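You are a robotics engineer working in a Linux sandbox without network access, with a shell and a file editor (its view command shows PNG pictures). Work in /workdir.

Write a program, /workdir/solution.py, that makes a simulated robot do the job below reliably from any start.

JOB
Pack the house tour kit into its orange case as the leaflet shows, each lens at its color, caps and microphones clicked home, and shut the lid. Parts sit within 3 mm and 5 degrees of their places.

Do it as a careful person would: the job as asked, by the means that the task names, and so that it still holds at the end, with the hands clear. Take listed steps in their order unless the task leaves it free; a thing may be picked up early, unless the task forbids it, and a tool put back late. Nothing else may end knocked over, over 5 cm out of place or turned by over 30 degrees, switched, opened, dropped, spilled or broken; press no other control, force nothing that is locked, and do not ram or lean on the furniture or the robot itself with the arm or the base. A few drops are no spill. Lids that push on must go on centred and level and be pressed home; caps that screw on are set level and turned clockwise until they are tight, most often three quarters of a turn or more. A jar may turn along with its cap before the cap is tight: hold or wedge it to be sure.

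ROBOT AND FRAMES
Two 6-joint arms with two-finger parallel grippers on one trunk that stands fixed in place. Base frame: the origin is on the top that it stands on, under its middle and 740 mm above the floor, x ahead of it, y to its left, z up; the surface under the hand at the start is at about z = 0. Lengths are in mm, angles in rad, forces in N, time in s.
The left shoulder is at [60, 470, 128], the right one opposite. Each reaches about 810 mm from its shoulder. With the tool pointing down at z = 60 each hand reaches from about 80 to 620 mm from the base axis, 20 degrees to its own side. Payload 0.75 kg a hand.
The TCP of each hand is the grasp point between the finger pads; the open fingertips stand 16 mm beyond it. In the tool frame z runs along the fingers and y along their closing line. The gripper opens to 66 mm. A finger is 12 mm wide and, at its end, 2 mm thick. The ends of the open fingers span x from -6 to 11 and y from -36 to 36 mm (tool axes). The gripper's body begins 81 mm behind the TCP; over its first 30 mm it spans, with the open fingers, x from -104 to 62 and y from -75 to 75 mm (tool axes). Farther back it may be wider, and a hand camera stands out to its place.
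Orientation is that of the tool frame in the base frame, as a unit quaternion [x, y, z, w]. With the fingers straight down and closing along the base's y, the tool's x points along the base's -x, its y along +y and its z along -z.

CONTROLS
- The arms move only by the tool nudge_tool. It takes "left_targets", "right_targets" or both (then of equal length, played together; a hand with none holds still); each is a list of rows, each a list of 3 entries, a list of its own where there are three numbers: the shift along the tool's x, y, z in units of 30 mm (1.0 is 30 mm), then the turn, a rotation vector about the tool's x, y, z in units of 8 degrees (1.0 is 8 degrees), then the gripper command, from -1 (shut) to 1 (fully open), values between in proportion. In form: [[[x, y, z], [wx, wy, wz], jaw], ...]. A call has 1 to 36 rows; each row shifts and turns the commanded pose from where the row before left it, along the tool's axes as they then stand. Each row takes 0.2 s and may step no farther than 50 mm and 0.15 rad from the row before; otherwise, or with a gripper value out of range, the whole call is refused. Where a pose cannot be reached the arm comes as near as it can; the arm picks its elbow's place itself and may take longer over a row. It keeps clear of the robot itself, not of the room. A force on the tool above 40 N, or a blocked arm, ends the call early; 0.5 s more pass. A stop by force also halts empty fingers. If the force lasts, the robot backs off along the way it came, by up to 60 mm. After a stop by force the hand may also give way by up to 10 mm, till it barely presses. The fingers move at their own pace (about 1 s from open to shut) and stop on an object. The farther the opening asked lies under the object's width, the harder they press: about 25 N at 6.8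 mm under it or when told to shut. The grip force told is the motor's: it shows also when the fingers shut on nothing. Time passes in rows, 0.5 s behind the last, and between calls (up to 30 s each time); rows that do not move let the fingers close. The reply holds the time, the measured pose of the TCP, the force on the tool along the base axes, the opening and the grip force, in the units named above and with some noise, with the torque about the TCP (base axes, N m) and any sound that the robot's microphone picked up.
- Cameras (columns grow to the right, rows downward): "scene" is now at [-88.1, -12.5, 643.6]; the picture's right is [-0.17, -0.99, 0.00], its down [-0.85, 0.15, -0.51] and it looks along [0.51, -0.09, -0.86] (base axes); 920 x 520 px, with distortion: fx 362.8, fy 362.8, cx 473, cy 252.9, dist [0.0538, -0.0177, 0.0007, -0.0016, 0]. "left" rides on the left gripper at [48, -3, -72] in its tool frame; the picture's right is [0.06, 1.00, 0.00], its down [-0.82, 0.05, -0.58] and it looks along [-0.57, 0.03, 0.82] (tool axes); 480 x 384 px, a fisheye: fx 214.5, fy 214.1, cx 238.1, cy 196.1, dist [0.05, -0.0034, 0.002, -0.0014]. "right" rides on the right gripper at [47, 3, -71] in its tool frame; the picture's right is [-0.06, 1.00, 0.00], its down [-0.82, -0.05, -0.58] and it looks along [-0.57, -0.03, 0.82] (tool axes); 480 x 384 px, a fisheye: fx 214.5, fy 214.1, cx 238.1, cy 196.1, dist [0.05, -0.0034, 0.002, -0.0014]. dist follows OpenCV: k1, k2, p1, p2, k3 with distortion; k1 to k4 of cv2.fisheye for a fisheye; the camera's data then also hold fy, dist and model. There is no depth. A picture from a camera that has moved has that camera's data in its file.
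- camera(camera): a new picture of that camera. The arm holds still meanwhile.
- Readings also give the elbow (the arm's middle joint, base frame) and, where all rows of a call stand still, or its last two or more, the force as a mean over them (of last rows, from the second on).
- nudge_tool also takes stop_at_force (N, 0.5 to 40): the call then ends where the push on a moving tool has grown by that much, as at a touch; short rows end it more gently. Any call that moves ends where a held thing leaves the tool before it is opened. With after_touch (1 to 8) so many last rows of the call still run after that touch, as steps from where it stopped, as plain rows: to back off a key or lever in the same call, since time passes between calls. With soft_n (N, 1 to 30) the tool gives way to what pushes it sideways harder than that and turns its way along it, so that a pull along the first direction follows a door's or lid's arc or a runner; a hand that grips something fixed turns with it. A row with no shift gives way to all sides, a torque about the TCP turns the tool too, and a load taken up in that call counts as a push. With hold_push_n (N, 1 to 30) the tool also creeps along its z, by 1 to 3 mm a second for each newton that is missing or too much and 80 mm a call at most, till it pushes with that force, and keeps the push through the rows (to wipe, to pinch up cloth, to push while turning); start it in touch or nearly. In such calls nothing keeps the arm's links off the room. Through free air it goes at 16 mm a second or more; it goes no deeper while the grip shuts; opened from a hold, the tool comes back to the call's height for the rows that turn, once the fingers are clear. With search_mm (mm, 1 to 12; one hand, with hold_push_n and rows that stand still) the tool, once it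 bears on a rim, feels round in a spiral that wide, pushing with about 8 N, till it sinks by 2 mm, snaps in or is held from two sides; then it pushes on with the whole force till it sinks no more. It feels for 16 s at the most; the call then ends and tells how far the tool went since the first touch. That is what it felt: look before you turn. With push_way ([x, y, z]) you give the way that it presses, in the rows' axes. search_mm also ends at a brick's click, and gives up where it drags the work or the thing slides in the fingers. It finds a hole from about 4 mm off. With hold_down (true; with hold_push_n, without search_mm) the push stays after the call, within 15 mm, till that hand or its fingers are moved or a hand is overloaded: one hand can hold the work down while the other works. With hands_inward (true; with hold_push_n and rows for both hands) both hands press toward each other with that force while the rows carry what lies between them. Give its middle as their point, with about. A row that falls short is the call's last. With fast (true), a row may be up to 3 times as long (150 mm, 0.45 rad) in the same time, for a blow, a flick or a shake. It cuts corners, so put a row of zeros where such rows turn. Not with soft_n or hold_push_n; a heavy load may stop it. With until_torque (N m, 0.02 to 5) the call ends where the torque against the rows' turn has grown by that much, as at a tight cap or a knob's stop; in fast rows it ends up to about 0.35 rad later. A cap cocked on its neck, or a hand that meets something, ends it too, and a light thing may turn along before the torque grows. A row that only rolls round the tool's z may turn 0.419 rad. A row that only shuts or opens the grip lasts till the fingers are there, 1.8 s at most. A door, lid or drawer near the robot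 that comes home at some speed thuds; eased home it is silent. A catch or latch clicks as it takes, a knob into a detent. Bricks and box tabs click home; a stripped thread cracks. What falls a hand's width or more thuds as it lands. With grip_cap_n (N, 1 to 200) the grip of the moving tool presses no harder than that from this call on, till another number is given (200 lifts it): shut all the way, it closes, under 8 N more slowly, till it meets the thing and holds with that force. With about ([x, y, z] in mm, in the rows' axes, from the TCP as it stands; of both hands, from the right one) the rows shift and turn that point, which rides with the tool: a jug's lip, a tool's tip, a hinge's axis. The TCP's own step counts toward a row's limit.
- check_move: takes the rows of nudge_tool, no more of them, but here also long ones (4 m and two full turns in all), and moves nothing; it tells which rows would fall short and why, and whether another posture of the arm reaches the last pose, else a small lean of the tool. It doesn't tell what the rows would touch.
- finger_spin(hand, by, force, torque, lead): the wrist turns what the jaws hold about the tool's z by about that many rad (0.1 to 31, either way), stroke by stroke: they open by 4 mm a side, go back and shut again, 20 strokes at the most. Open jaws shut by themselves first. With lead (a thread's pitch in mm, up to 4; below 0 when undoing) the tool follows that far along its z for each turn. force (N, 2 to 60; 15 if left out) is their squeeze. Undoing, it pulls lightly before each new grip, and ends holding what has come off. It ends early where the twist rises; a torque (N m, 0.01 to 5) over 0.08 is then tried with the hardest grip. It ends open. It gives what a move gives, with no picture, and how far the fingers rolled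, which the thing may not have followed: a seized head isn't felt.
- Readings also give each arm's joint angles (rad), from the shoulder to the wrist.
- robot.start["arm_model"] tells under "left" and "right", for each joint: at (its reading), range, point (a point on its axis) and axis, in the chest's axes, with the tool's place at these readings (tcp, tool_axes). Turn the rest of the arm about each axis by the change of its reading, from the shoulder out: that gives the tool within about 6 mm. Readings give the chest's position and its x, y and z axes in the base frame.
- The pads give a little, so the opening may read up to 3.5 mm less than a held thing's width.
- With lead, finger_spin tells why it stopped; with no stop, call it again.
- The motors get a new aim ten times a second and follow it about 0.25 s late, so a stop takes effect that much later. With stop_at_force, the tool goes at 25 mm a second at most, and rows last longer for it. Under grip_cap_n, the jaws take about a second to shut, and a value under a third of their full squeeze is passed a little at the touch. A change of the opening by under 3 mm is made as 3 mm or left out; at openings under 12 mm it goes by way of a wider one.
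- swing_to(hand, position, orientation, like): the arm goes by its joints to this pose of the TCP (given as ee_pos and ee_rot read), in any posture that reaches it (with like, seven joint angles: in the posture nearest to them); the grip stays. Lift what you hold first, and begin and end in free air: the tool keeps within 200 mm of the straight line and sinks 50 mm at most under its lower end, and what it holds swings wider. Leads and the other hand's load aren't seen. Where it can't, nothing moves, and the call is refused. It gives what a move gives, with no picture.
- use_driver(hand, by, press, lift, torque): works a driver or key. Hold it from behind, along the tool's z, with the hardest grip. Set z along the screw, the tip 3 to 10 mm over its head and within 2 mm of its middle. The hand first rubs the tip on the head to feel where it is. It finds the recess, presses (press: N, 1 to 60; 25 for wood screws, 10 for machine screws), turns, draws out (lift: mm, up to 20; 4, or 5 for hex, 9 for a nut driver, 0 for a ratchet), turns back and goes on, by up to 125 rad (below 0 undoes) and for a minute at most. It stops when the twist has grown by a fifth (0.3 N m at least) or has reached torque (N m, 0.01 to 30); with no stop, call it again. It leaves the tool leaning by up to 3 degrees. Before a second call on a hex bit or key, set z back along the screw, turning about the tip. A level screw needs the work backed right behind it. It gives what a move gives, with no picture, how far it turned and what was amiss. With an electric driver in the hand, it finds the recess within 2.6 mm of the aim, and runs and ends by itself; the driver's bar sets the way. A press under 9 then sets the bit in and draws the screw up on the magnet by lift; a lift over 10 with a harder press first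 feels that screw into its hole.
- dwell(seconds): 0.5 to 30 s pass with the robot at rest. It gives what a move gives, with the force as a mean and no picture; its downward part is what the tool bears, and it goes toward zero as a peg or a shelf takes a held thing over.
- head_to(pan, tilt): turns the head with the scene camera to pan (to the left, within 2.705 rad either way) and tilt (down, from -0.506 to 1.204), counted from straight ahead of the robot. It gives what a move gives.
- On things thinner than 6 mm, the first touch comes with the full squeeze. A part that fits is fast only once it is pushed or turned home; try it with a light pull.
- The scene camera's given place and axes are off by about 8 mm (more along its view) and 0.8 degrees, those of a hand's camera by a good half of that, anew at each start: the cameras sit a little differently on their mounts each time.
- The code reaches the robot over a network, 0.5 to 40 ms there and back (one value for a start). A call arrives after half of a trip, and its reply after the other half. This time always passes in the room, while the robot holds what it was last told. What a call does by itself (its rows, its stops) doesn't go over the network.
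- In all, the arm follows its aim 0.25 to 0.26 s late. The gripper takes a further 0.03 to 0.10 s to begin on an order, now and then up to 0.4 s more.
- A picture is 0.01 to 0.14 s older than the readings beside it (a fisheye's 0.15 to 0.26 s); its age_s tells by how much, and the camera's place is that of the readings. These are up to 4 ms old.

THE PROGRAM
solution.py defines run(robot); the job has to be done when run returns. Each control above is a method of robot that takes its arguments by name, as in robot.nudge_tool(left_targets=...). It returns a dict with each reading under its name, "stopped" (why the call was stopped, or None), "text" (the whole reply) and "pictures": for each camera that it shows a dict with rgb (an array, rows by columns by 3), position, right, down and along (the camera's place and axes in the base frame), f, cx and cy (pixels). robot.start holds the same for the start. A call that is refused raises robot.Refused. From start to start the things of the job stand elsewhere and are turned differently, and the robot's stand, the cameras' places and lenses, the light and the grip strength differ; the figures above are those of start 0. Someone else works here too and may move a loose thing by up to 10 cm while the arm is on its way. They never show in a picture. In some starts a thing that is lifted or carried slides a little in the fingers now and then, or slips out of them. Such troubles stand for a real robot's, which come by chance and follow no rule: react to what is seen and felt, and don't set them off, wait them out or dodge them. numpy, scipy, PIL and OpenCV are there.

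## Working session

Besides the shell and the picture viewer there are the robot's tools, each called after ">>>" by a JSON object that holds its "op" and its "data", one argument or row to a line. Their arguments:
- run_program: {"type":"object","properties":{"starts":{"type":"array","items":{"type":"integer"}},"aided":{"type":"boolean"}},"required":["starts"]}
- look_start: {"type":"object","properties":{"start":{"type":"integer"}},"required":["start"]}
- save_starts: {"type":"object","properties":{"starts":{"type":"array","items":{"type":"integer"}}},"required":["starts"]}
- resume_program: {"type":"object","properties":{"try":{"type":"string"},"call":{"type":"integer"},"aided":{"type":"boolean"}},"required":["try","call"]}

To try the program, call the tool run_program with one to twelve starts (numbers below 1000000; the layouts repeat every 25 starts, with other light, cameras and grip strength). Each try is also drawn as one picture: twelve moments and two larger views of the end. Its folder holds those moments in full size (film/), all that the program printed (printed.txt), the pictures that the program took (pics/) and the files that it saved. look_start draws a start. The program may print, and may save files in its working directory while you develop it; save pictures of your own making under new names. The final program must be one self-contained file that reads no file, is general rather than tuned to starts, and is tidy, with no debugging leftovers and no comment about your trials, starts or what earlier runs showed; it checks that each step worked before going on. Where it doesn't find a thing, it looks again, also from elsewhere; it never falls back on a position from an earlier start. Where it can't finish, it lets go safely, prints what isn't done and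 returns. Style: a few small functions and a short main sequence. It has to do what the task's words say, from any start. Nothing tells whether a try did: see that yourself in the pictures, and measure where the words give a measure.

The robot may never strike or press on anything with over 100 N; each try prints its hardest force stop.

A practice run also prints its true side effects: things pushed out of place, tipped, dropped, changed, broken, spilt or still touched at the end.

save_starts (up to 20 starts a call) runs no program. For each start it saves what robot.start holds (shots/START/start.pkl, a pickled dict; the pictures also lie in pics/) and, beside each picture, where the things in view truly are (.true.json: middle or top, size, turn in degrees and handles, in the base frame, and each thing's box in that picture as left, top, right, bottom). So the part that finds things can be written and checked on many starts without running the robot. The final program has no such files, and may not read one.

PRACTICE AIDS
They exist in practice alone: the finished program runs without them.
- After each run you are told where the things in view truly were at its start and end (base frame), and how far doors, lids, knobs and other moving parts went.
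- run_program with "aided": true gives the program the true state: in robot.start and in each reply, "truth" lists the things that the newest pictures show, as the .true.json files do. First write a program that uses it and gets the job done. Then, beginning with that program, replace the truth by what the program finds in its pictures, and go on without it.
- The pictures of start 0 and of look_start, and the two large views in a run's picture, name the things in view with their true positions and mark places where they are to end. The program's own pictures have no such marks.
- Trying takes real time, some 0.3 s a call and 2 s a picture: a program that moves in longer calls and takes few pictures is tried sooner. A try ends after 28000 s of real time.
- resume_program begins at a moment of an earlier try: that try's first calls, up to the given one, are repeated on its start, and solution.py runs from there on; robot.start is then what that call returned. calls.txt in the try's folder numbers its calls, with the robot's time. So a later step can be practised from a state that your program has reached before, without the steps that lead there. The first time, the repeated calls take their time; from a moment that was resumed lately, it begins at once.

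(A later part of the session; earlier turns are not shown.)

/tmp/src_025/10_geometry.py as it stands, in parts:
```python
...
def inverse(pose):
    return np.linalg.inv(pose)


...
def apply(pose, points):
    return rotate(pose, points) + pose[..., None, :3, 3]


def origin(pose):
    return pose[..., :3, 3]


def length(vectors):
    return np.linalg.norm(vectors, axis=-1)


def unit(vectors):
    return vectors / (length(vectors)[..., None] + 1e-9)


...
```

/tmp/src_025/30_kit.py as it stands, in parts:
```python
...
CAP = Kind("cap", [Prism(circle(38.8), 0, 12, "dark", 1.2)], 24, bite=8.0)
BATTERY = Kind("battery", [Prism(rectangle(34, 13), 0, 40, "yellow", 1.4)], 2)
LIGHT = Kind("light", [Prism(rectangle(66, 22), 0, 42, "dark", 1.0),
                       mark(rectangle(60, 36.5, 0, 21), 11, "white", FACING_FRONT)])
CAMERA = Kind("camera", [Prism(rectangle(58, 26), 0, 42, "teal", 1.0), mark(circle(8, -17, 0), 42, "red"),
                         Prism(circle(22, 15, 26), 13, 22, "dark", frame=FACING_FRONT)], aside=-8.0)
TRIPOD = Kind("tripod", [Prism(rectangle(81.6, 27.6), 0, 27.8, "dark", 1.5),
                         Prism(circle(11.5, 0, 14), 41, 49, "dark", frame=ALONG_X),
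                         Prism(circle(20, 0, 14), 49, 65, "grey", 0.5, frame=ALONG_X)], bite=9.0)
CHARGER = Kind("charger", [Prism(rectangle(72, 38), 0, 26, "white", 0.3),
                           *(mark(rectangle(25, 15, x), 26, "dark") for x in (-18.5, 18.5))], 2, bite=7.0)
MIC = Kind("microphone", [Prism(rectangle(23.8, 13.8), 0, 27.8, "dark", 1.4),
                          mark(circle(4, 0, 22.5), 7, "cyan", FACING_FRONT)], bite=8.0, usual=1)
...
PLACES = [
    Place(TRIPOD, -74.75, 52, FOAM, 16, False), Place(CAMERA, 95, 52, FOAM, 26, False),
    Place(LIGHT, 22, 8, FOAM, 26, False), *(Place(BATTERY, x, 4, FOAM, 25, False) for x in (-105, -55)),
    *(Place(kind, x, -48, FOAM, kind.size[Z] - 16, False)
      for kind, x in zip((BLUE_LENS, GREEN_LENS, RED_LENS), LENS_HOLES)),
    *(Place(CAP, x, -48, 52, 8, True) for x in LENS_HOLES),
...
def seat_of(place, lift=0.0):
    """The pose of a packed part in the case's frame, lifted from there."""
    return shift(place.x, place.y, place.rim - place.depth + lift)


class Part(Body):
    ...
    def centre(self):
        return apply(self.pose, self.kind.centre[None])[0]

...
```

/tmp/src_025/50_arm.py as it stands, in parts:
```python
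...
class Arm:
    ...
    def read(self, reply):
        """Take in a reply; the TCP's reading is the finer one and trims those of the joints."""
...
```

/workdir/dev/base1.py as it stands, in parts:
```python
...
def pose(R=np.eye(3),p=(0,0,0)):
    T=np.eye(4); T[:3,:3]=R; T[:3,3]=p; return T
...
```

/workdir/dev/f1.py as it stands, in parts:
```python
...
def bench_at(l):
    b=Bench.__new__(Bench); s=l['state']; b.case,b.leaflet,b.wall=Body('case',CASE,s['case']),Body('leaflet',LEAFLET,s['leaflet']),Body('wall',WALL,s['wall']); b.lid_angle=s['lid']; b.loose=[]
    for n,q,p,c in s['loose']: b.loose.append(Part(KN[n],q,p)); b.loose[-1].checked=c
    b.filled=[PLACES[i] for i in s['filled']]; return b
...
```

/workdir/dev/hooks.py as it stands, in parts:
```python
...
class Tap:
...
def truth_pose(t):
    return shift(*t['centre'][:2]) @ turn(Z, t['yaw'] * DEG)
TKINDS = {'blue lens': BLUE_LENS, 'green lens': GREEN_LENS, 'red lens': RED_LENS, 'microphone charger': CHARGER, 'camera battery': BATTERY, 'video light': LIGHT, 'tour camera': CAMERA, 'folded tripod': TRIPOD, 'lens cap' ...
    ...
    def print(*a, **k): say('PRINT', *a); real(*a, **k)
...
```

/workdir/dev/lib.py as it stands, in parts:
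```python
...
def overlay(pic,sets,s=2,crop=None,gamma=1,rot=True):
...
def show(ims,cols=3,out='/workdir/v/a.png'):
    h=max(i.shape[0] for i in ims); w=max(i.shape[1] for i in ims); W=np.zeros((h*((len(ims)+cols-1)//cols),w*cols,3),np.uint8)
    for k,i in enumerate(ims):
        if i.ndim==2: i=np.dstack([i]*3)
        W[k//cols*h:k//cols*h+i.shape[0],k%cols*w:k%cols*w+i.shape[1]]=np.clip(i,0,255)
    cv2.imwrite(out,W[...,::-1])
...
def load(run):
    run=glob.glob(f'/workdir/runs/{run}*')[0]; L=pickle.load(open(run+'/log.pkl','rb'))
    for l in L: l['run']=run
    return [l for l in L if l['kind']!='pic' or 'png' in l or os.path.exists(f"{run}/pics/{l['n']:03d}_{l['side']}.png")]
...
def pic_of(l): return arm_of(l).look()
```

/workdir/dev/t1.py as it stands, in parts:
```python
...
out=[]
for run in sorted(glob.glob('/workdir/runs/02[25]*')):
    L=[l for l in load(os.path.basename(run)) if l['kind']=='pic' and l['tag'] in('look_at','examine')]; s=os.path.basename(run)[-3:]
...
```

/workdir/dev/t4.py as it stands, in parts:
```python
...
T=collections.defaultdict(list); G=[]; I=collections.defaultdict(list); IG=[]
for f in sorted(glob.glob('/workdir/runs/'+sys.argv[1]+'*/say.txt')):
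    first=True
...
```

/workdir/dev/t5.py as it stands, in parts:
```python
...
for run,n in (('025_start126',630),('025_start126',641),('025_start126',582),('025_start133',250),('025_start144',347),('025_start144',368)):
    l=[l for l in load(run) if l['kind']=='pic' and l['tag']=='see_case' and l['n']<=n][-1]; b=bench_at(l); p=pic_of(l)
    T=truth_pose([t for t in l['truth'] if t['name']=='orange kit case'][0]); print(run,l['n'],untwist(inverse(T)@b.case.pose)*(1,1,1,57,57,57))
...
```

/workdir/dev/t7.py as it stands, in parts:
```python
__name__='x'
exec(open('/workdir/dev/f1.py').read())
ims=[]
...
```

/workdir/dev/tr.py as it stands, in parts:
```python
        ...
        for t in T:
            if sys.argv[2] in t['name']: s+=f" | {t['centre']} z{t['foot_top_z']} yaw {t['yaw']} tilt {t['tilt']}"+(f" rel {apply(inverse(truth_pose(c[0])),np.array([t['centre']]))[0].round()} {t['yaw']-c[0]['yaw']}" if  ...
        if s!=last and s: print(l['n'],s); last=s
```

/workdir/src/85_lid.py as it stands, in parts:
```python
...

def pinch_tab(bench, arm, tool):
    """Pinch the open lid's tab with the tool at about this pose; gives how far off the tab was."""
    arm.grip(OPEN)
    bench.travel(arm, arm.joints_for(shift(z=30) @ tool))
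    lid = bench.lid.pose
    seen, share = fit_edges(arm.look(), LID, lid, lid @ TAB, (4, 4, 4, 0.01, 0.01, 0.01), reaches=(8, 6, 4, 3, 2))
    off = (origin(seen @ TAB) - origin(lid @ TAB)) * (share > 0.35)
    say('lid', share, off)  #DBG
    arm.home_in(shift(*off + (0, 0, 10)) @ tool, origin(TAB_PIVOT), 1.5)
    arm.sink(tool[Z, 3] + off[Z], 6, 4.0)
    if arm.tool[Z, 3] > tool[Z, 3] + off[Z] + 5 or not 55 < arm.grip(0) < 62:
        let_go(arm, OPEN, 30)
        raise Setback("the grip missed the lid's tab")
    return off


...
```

View /workdir/v/a.png

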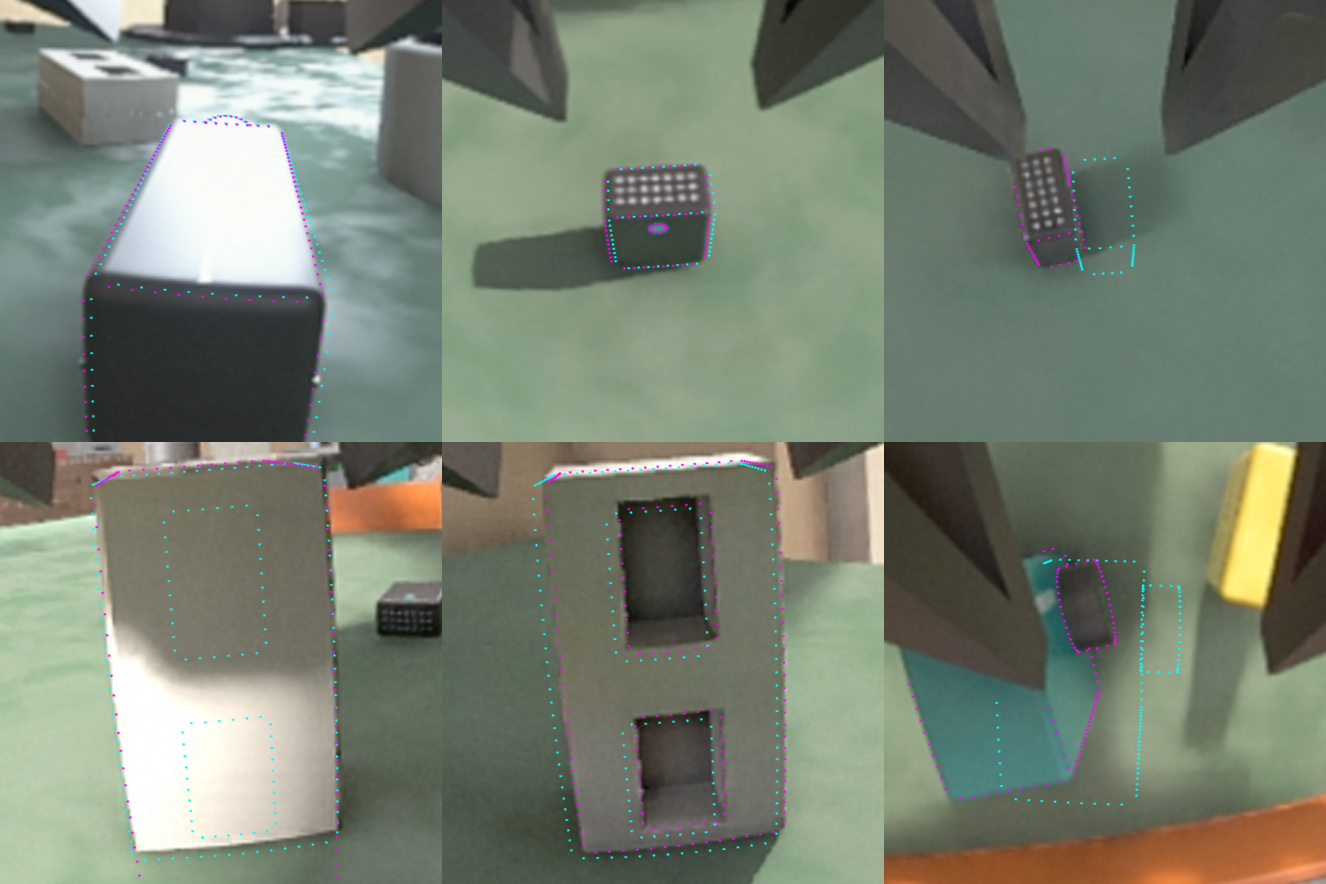

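```bash
cd /workdir && cat > dev/t8.py <<'EOF'
__name__='x'
exec(open('/workdir/dev/f1.py').read())
F=[]
for run in sorted(glob.glob('/workdir/runs/02[25]*')):
    for l in load(os.path.basename(run)):
        if l['kind']!='pic' or 12 not in l['state']['filled'] or l['state']['lid']==0 or l['tag'] not in('see_case','sits_in','pinch_tab'): continue
        b=bench_at(l); T=b.case.pose@seat_of(PLACES[12]); c=apply(T,MIC.centre[None])[0]; eye=origin(l['pose']); f=unit(eye-c)@-T[:3,1]
        if length(eye-c)<200: F.append((f,run[-3:],l,c))
F.sort(key=lambda x:x[0]); ims=[]
for f,r,l,c in F[:12:2]+F[-12::2]:
    im=overlay(pic_of(l),[],s=2.5,crop=(c,45),gamma=.7).copy(); cv2.putText(im,f"{r} f{f:.1f}",(3,16),0,.55,(255,255,0),1); ims.append(im)
show(ims,6)
EOF
python3 dev/t8.py; ls v | head -50
```

```text
a.png
b.png
c.png
```

View /workdir/v/a.png

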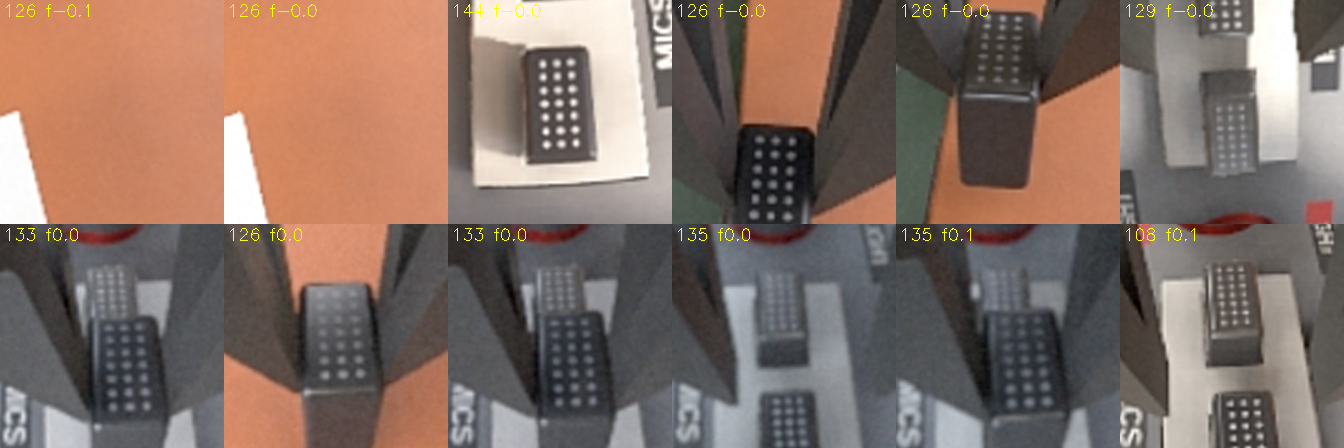

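```bash
cd /workdir && cat > dev/t8.py <<'EOF'
__name__='x'
exec(open('/workdir/dev/f1.py').read())
F=[]
for run in sorted(glob.glob('/workdir/runs/02[25]*')):
    for l in load(os.path.basename(run)):
        if l['kind']!='pic' or not l['truth'] or l['held']=='microphone': continue
        for t in l['truth']:
            if TKINDS.get(t['name']) is MIC and t['tilt']<10:
                c=np.array(t['centre']); eye=origin(l['pose']); f=unit(eye-c)@truth_pose(t)[:3,1]
                if length(eye-c)<230 and abs(f)>.45: F.append((f,run[-3:],l,c))
F.sort(key=lambda x:x[0]); ims=[]; print([(round(f,1),r,l['n']) for f,r,l,c in F])
for f,r,l,c in F[:6]+F[-6:]:
    im=overlay(pic_of(l),[],s=2.5,crop=(c,45),gamma=.7).copy(); cv2.putText(im,f"{r} {l['n']} f{f:.1f}",(3,16),0,.55,(255,255,0),1); ims.append(im)
show(ims,6)
EOF
python3 dev/t8.py
```

```text
[(np.float64(-0.5), '105', 853), (np.float64(-0.5), '113', 972), (np.float64(-0.5), '105', 822), (np.float64(-0.5), '105', 597), (np.float64(-0.5), '126', 920), (np.float64(-0.5), '126', 892), (np.float64(-0.5), '133', 701), (np.float64(0.5), '126', 978), (np.float64(0.5), '126', 949), (np.float64(0.5), '144', 800), (np.float64(0.5), '126', 837), (np.float64(0.5), '106', 725), (np.float64(0.5), '105', 658), (np.float64(0.7), '144', 803), (np.float64(0.9), '144', 798)]
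```

View /workdir/v/a.png

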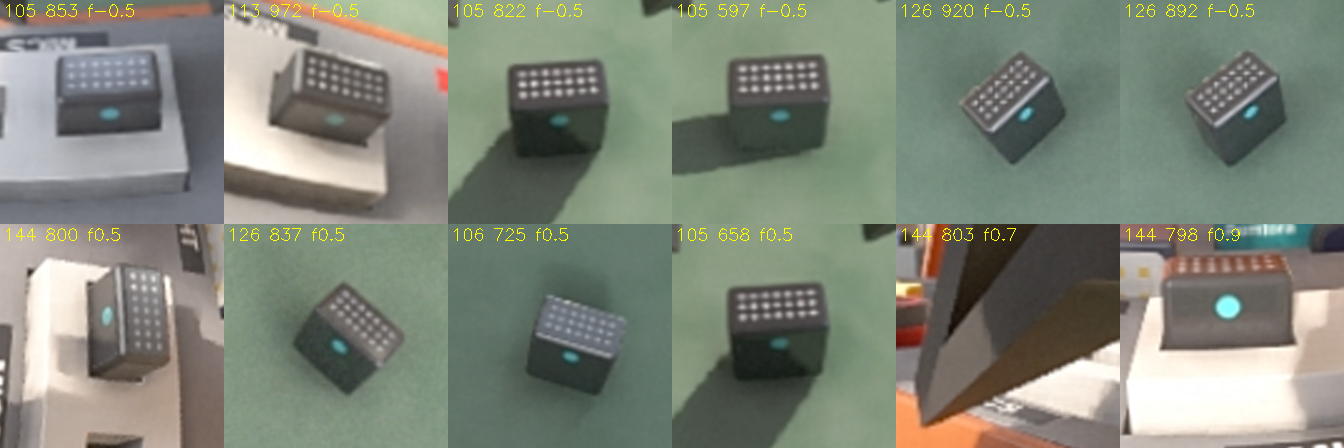

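```bash
cd /workdir && cat > dev/t9.py <<'EOF'
__name__='x'
exec(open('/workdir/dev/f1.py').read())
ims=[]; LL=[(run[-3:],l) for run in sorted(glob.glob('/workdir/runs/025*')) for l in load(os.path.basename(run)) if l['kind']=='pic' and l['truth'] and not l['held']]
for K,axes in ((BATTERY,(1,0)),(CHARGER,(1,0))):
  for ax in axes:
    F=[]
    for r,l in LL:
        for t in l['truth']:
            if TKINDS.get(t['name']) is K and t['tilt']<10 and t['foot_top_z'][0]<3:
                c=np.array(t['centre']); eye=origin(l['pose']); f=unit(eye-c)@truth_pose(t)[:3,ax]; d=apply(inverse(l['pose']),c[None])[0]
                if length(eye-c)<200 and d[2]>.8*length(d) and d[1]<10: F.append((f,r,l,c))
    F.sort(key=lambda x:x[0])
    for f,r,l,c in F[:3]+F[-3:]:
        im=overlay(pic_of(l),[],s=2,crop=(c,55),gamma=.9).copy(); cv2.putText(im,f"{r} {'xy'[ax]} f{f:.1f}",(3,16),0,.55,(255,0,0),2); ims.append(im)
show(ims,6)
EOF
python3 dev/t9.py; ls runs | head -12; ls runs/001*/pics | head -40
```

```text
003_start2
004_start2
005_start27
006_start0
007_start0
008_start0
009_start0
012_start27
013_start0
013_start27
013_start3
014_start7ls: cannot access 'runs/001*/pics': No such file or directory
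```

View /workdir/v/a.png

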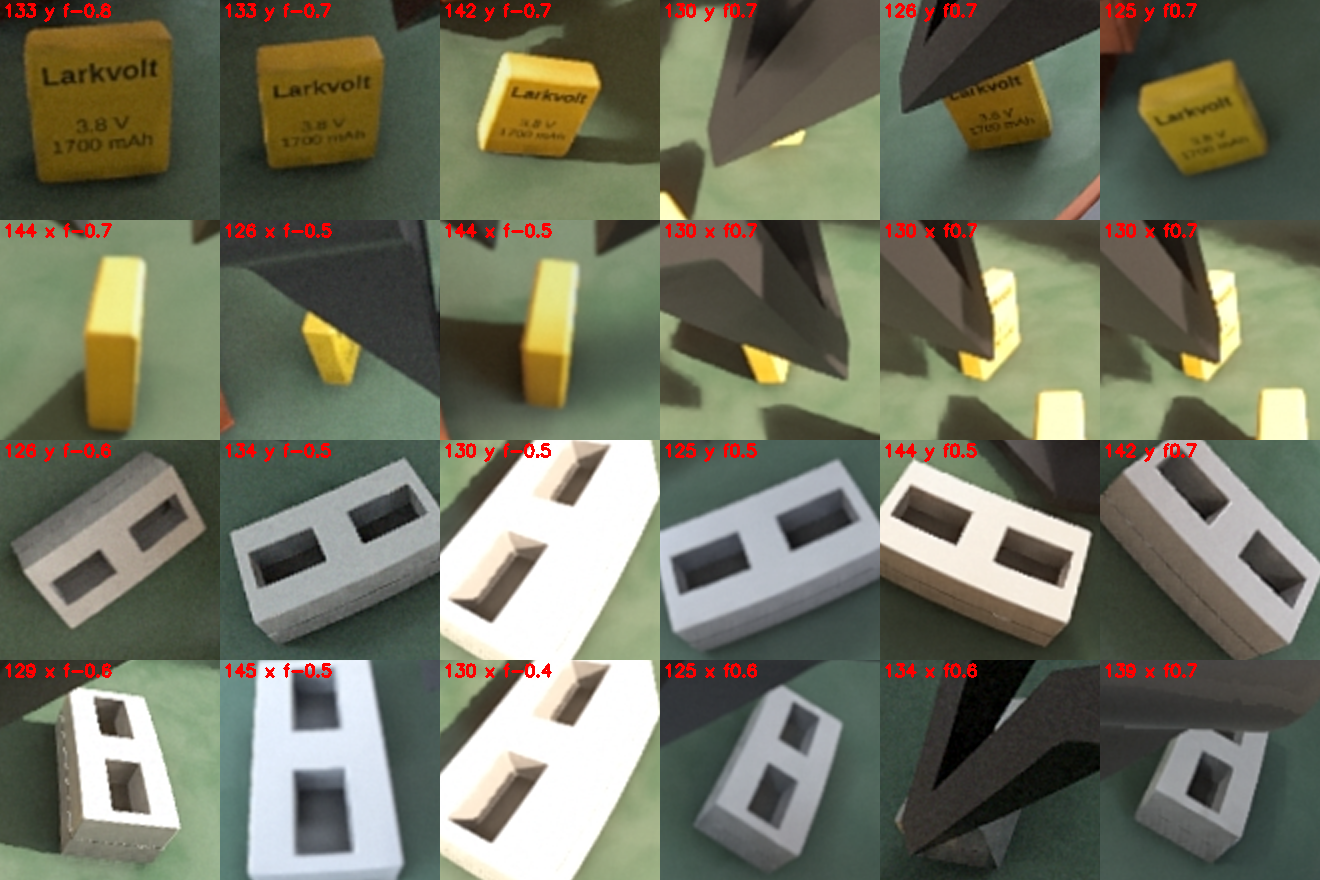

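```bash
cd /workdir
grep -H "slipped out" runs/02[25]*/say.txt | sed 's/runs\///; s/\/say.txt//; s/PRINT Setback: //' ; cat dev/tr.py; ls runs/003*/pics runs/004*/pics | head -50
```

```text
# tr.py RUN name FROM TO : truth of a thing over calls, and of the case
__name__='x'
exec(open('/workdir/dev/all.py').read())
last=None
for l in load(sys.argv[1]):
    if l['kind']=='call' and int(sys.argv[3])<=l['n']<=int(sys.argv[4]) and l['reply'].get('truth'):
        T=l['reply']['truth']; c=[t for t in T if t['name']=='orange kit case']; s=''
        for t in T:
            if sys.argv[2] in t['name']: s+=f" | {t['centre']} z{t['foot_top_z']} yaw {t['yaw']} tilt {t['tilt']}"+(f" rel {apply(inverse(truth_pose(c[0])),np.array([t['centre']]))[0].round()} {t['yaw']-c[0]['yaw']}" if c and t is not c[0] else '')
        if s!=last and s: print(l['n'],s); last=s
runs/003_start2/pics:
000_left.json
000_left.png
000_right.json
000_right.png
000_scene.json
000_scene.png

runs/004_start2/pics:
000_left.json
000_left.png
000_right.json
000_right.png
000_scene.json
000_scene.png
005_left.json
005_left.png
008_left.json
008_left.png
010_left.json
010_left.png
012_left.json
012_left.png
014_left.json
014_left.png
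017_left.json
017_left.png
019_left.json
019_left.png
021_left.json
021_left.png
023_left.json
023_left.png
028_right.json
028_right.png
030_right.json
030_right.png
031_scene.json
031_scene.png
```

```bash
cd /workdir && for f in runs/02[25]*; do echo "$(basename $f): $(grep -h Setback $f/printed.txt | sed 's/Setback: the //; s/Setback: //' | cut -c1-42 | uniq -c | sed 's/^ *1 //; s/^ *//' | tr '\n' ' ')"; done; for r in runs/00[4-9]* runs/01[23]*; do echo $r $(ls $r/pics/*.png | wc -l) $(ls $r | tr '\n' ' '); done
```

```text
022_start101: 6 no grip brings the charger to its place. 
022_start102: 3 grip missed the microphone. 3 it found no way there; nothing moved. grip missed the microphone. 5 it found no way there; nothing moved. 
022_start103: camera does not go home. 
022_start104: 6 grip missed the camera. green lens is not where it was seen. 6 no grip brings the charger to its place. 
022_start105: right arm was stopped: stopped in row 6 (r 2 microphone does not go in. 
022_start106: battery does not go in. microphone is not where it was seen. 
022_start107: 3 light does not go home. 2 grip missed the microphone. right arm was stopped: stopped in row 1 (r 3 microphone does not go home. grip missed the lid's tab. left arm was stopped: stopped in row 1 (le left arm cannot reach. 
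022_start108: 6 no grip brings the battery to its place. 
022_start110: 6 no grip brings the camera to its place. charger is not where it was seen. 5 grip missed the microphone. 2 no free way for the right arm. 3 it found no way there; nothing moved. 3 no free way for the right arm. 
022_start111: 
022_start112: camera does not go in. 3 grip missed the microphone. 3 it found no way there; nothing moved. 3 grip missed the microphone. right arm was stopped: stopped in row 3 (r grip missed the microphone. microphone is not where it was seen. grip missed the lid's tab. 
022_start113: right arm was stopped: stopped in row 18 ( grip missed the camera. camera is not where it was seen. right arm was stopped: stopped in row 18 ( battery is not where it was seen. 2 microphone does not go in. 
025_start125: 2 right arm fell short. 
025_start126: right arm was stopped: stopped in row 6 (r right arm was stopped: stopped in row 1 (r right arm was stopped: stopped in row 7 (r right arm was stopped: stopped in row 1 (r right arm was stopped: stopped in row 22 ( 9 case is not where it was seen. 4 grip missed the lid's tab. 
025_start129: 2 no free way for the left arm. 2 battery is not where it was seen. 5 right arm cannot reach. battery is not where it was seen. 2 charger is not where it was seen. 
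025_start130: tripod is not where it was seen. battery does not go in. 5 battery is not where it was seen. grip missed the battery. 5 battery is not where it was seen. 6 no hand can get at the charger. 
025_start133: right arm was stopped: stopped in row 4 (r right arm was stopped: stopped in row 2 (r right arm was stopped: stopped in row 7 (r grip missed the battery. right arm was stopped: stopped in row 9 (r case is not where it was seen. 
025_start134: 
025_start135: right arm was stopped: stopped in row 12 ( grip missed the camera. 
025_start139: no free way for the right arm. right arm was stopped: stopped in row 12 ( green lens is not where it was seen. 
025_start140: views of the case disagree. left arm was stopped: stopped in row 8 (le left arm was stopped: stopped in row 5 (le right arm was stopped: stopped in row 6 (r battery is not where it was seen. case is not where it was seen. right arm was stopped: stopped in row 7 (r 
025_start142: tripod is not where it was seen. right arm was stopped: stopped in row 1 (r 
025_start144: 2 case is not where it was seen. left arm was stopped: stopped in row 5 (le 6 no hand can get at the cap. 
025_start145: 6 tripod is not where it was seen. 12 no hand can get at the battery. 
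runs/004_start2 15 calls.txt film film.png pics printed.txt solution.py
runs/005_start27 43 calls.txt film film.png pics printed.txt solution.py
runs/006_start0 40 calls.txt film film.png log.pkl pics printed.txt solution.py
runs/007_start0 8 calls.txt film film.png log.pkl pics printed.txt solution.py
runs/008_start0 3 calls.txt film film.png pics printed.txt solution.py
runs/009_start0 3 calls.txt film film.png pics printed.txt solution.py
runs/012_start27 63 calls.txt film film.png log.pkl pics printed.txt solution.py
runs/013_start0 17 calls.txt film film.png log.pkl pics printed.txt solution.py
runs/013_start27 17 calls.txt film film.png log.pkl pics printed.txt solution.py
runs/013_start3 18 calls.txt film film.png log.pkl pics printed.txt solution.py
```

```bash
cd /workdir && grep -H "was stopped" runs/02[25]*/say.txt | sed 's/runs\///; s/\/say.txt//; s/PRINT Setback: the//; s/arm was stopped: stopped in//; s/_start/ /' | cut -c1-150; python3 - <<'EOF'
import glob,json,numpy as np
for f in sorted(glob.glob('/workdir/runs/00[45]*/pics/*.json')):
    d=json.load(open(f)); k=[k for k in d if 'pos' in k][0]; a=[x for x in d if 'along' in x or 'forward' in x][0]
    if d[a][0]>.6 and 'scene' not in f: print(f[14:],np.round(d[k]),np.round(d[a],2))
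EOF
```

```text
022 105:[245]  right  row 6 (right hand): the held thing left the tool; the commanded pose is now the measured one.
022 107:[749]  right  row 1 (right hand): the force on the tool passed its limit at 41 N (the readings are from after the stop); the commanded pose is
022 107:[924]  left  row 1 (left hand): the force on the tool passed its limit at 42 N (the readings are from after the stop); the commanded pose is n
022 112:[875]  right  row 3 (right hand): the force on the tool passed its limit at 46 N (the readings are from after the stop); the commanded pose is
022 113:[89]  right  row 18 (right hand): the held thing left the tool; the commanded pose is now the measured one.
022 113:[129]  right  row 18 (right hand): the force on the tool passed its limit at 41 N (the readings are from after the stop); the commanded pose i
025 126:[81]  right  row 6 (right hand): the held thing left the tool; the commanded pose is now the measured one.
025 126:[114]  right  row 1 (right hand): the held thing left the tool; the commanded pose is now the measured one.
025 126:[245]  right  row 7 (right hand): the held thing left the tool; the commanded pose is now the measured one.
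025 126:[601]  right  row 1 (right hand): the force on the tool passed its limit at 40 N (the readings are from after the stop); the commanded pose is
025 126:[606]  right  row 22 (right hand): the arm was blocked (hand on something outside); the commanded pose is now the measured one.
025 133:[242]  right  row 4 (right hand): the force on the tool passed its limit at 40 N (the readings are from after the stop); the commanded pose is
025 133:[254]  right  row 2 (right hand): the force on the tool passed its limit at 40 N (the readings are from after the stop); the commanded pose is
025 133:[267]  right  row 7 (right hand): the force on the tool passed its limit at 41 N (the readings are from after the stop); the commanded pose is
025 133:[298]  right  row 9 (right hand): the force on the tool passed its limit at 40 N (the readings are from after the stop); the commanded pose is
025 135:[121]  right  row 12 (right hand): the arm was blocked (hand on something outside); the commanded pose is now the measured one.
025 139:[241]  right  row 12 (right hand): the held thing left the tool; the commanded pose is now the measured one.
025 140:[88]  left  row 8 (left hand): the held thing left the tool; the commanded pose is now the measured one.
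025 140:[108]  left  row 5 (left hand): the held thing left the tool; the commanded pose is now the measured one.
025 140:[294]  right  row 6 (right hand): the force on the tool passed its limit at 40 N (the readings are from after the stop); the commanded pose is
025 140:[369]  right  row 7 (right hand): the held thing left the tool; the commanded pose is now the measured one.
025 142:[233]  right  row 1 (right hand): the force on the tool passed its limit at 40 N (the readings are from after the stop); the commanded pose is
025 144:[497]  left  row 5 (left hand): the held thing left the tool; the commanded pose is now the measured one.
004_start2/pics/005_left.json [450. 497. 316.] [ 0.97  0.03 -0.26]
004_start2/pics/008_left.json [414. 496. 226.] [ 0.96  0.03 -0.26]
004_start2/pics/010_left.json [356. 496. 155.] [ 0.97  0.04 -0.25]
004_start2/pics/012_left.json [443. 383. 311.] [ 0.97  0.04 -0.25]
004_start2/pics/014_left.json [411. 381. 228.] [ 0.96  0.04 -0.27]
004_start2/pics/017_left.json [359. 382. 158.] [ 0.97  0.03 -0.26]
004_start2/pics/019_left.json [442. 268. 313.] [ 0.97  0.03 -0.25]
004_start2/pics/021_left.json [411. 263. 226.] [ 0.96  0.04 -0.26]
004_start2/pics/023_left.json [357. 269. 155.] [ 0.97  0.04 -0.25]
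005_start27/pics/003_left.json [510. 430. 232.] [0.99 0.02 0.14]
005_start27/pics/005_left.json [514. 334. 231.] [0.99 0.03 0.14]
005_start27/pics/008_left.json [515. 234. 231.] [0.99 0.03 0.14]
005_start27/pics/010_left.json [479. 233. 154.] [0.99 0.05 0.15]
005_start27/pics/012_left.json [474. 333. 150.] [0.99 0.03 0.13]
005_start27/pics/014_left.json [475. 432. 155.] [0.99 0.04 0.14]
005_start27/pics/016_left.json [474. 467. 156.] [ 0.99 -0.    0.14]
005_start27/pics/022_left.json [432. 454. 121.] [0.99 0.01 0.13]
005_start27/pics/024_left.json [357. 421. 125.] [ 0.97 -0.23 -0.09]
005_start27/pics/027_left.json [352. 420. 127.] [ 0.96 -0.24 -0.11]
```

```bash
cd /workdir && python3 - <<'EOF'
import cv2,numpy as np
ims=[cv2.resize(cv2.imread(f'runs/005_start27/pics/{n:03d}_left.png'),None,fx=1.55,fy=1.55,interpolation=cv2.INTER_CUBIC)[::-1,::-1] for n in (3,8,14,10)]
cv2.imwrite('v/a.png',np.vstack([np.hstack(ims[:2]),np.hstack(ims[2:])]))
EOF
```

```text
(no output)
```

View /workdir/v/a.png

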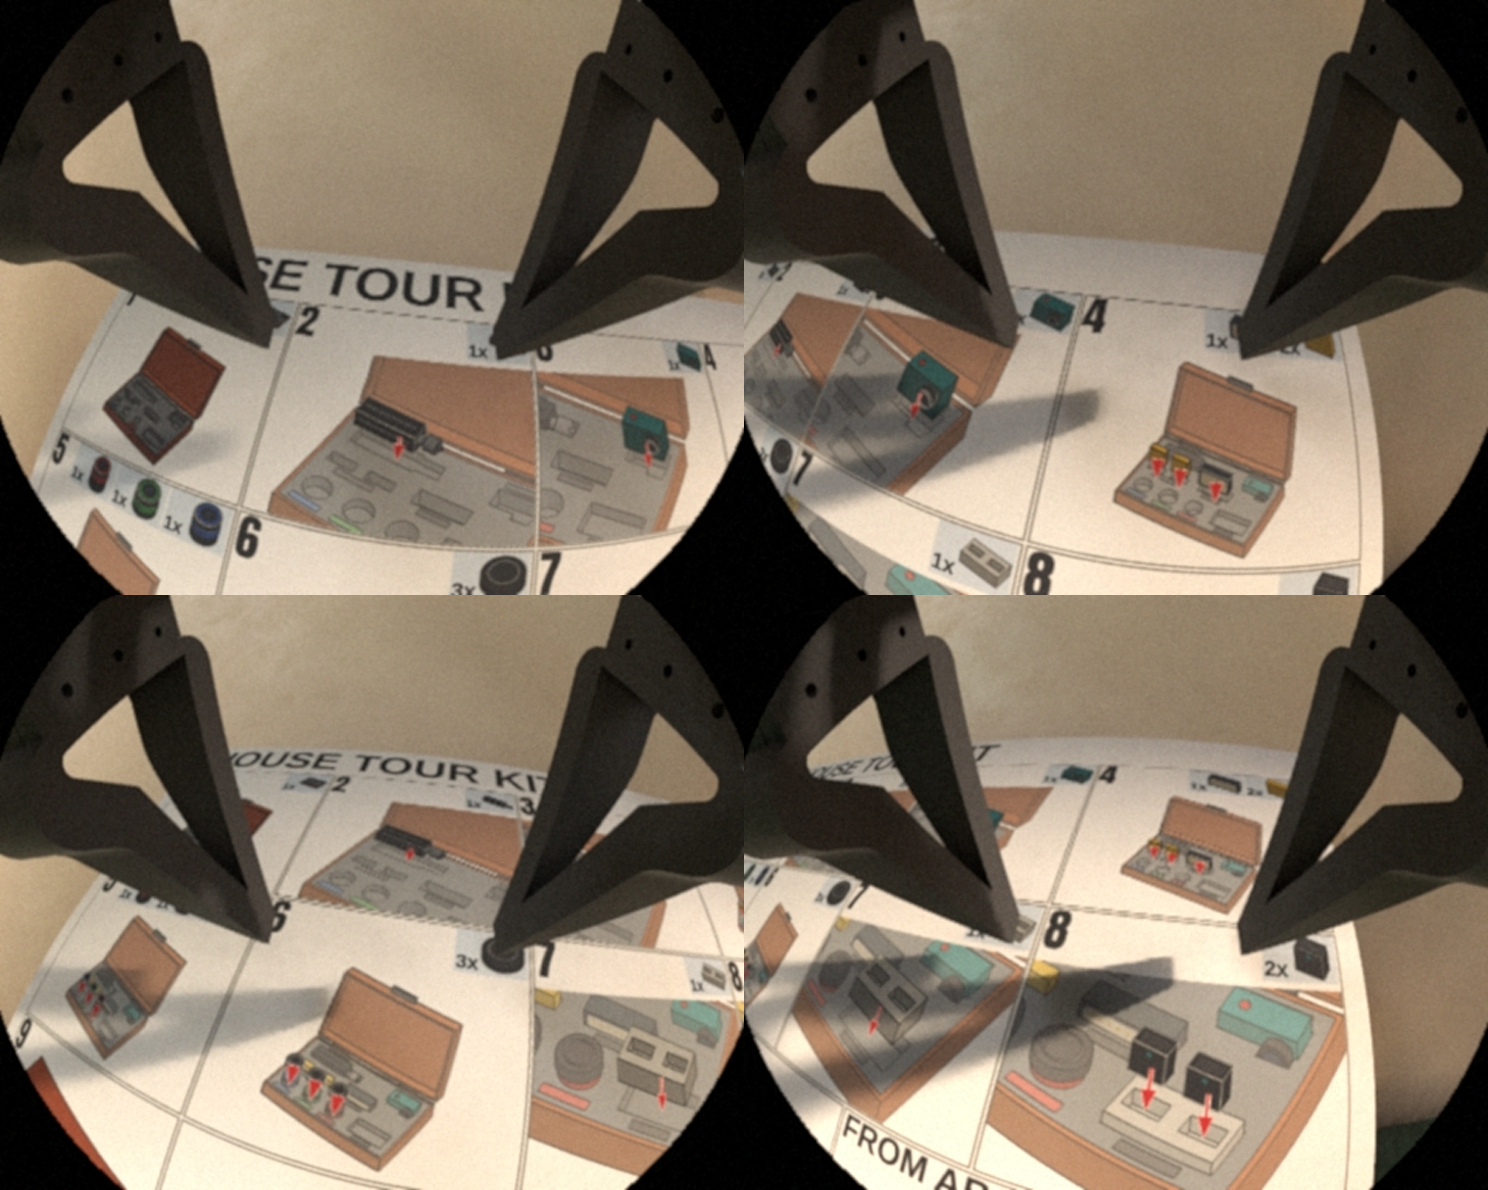

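```bash
cd /workdir && cat > dev/t9.py <<'EOF'
__name__='x'
exec(open('/workdir/dev/f1.py').read())
ims=[]; LL=[(run[-3:],l) for run in sorted(glob.glob('/workdir/runs/02[25]*')) for l in load(os.path.basename(run)) if l['kind']=='pic' and l['truth'] and not l['held']]
for K,dirs,R in ((TRIPOD,[(0,0,1),(0,.7,.7),(0,-.7,.7),(.7,0,.7),(-.7,0,.7),None],85),(LIGHT,[(0,0,1),(0,.7,.7),(0,-.7,.7),(.7,0,.7),(-.7,0,.7),None],65),(CAP,[(0,0,1),(0,.7,.7),(0,-.7,.7),(.7,0,.7),(-.7,0,.7),None],45),(CAMERA,[(0,0,1),(0,.7,.7),(0,-.7,.7),(.7,0,.7),(-.7,0,.7),None],65)):
  for D in dirs:
    F=[]
    for r,l in LL:
        for t in l['truth']:
            if TKINDS.get(t['name']) is K and (t['tilt']<10)==(D is not None) and t['foot_top_z'][0]<3:
                c=np.array(t['centre']); eye=origin(l['pose']); f=unit(eye-c)@truth_pose(t)[:3,:3]@(D or (0,0,1)); d=apply(inverse(l['pose']),c[None])[0]
                if length(eye-c)<200 and d[2]>.8*length(d) and d[1]<-10: F.append((f-length(eye-c)/1000,r,l,c,t['tilt']))
    F.sort(key=lambda x:-x[0])
    for f,r,l,c,tl in F[:1]:
        im=overlay(pic_of(l),[],s=125/R,crop=(c,R),gamma=.65).copy(); cv2.putText(im,f"{r} {D} {tl}",(3,16),0,.5,(255,0,0),1); ims.append(im)
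    if not F: ims.append(np.zeros((9,9,3)))
show(ims,6)
EOF
python3 dev/t9.py
```

```text
(no output)
```

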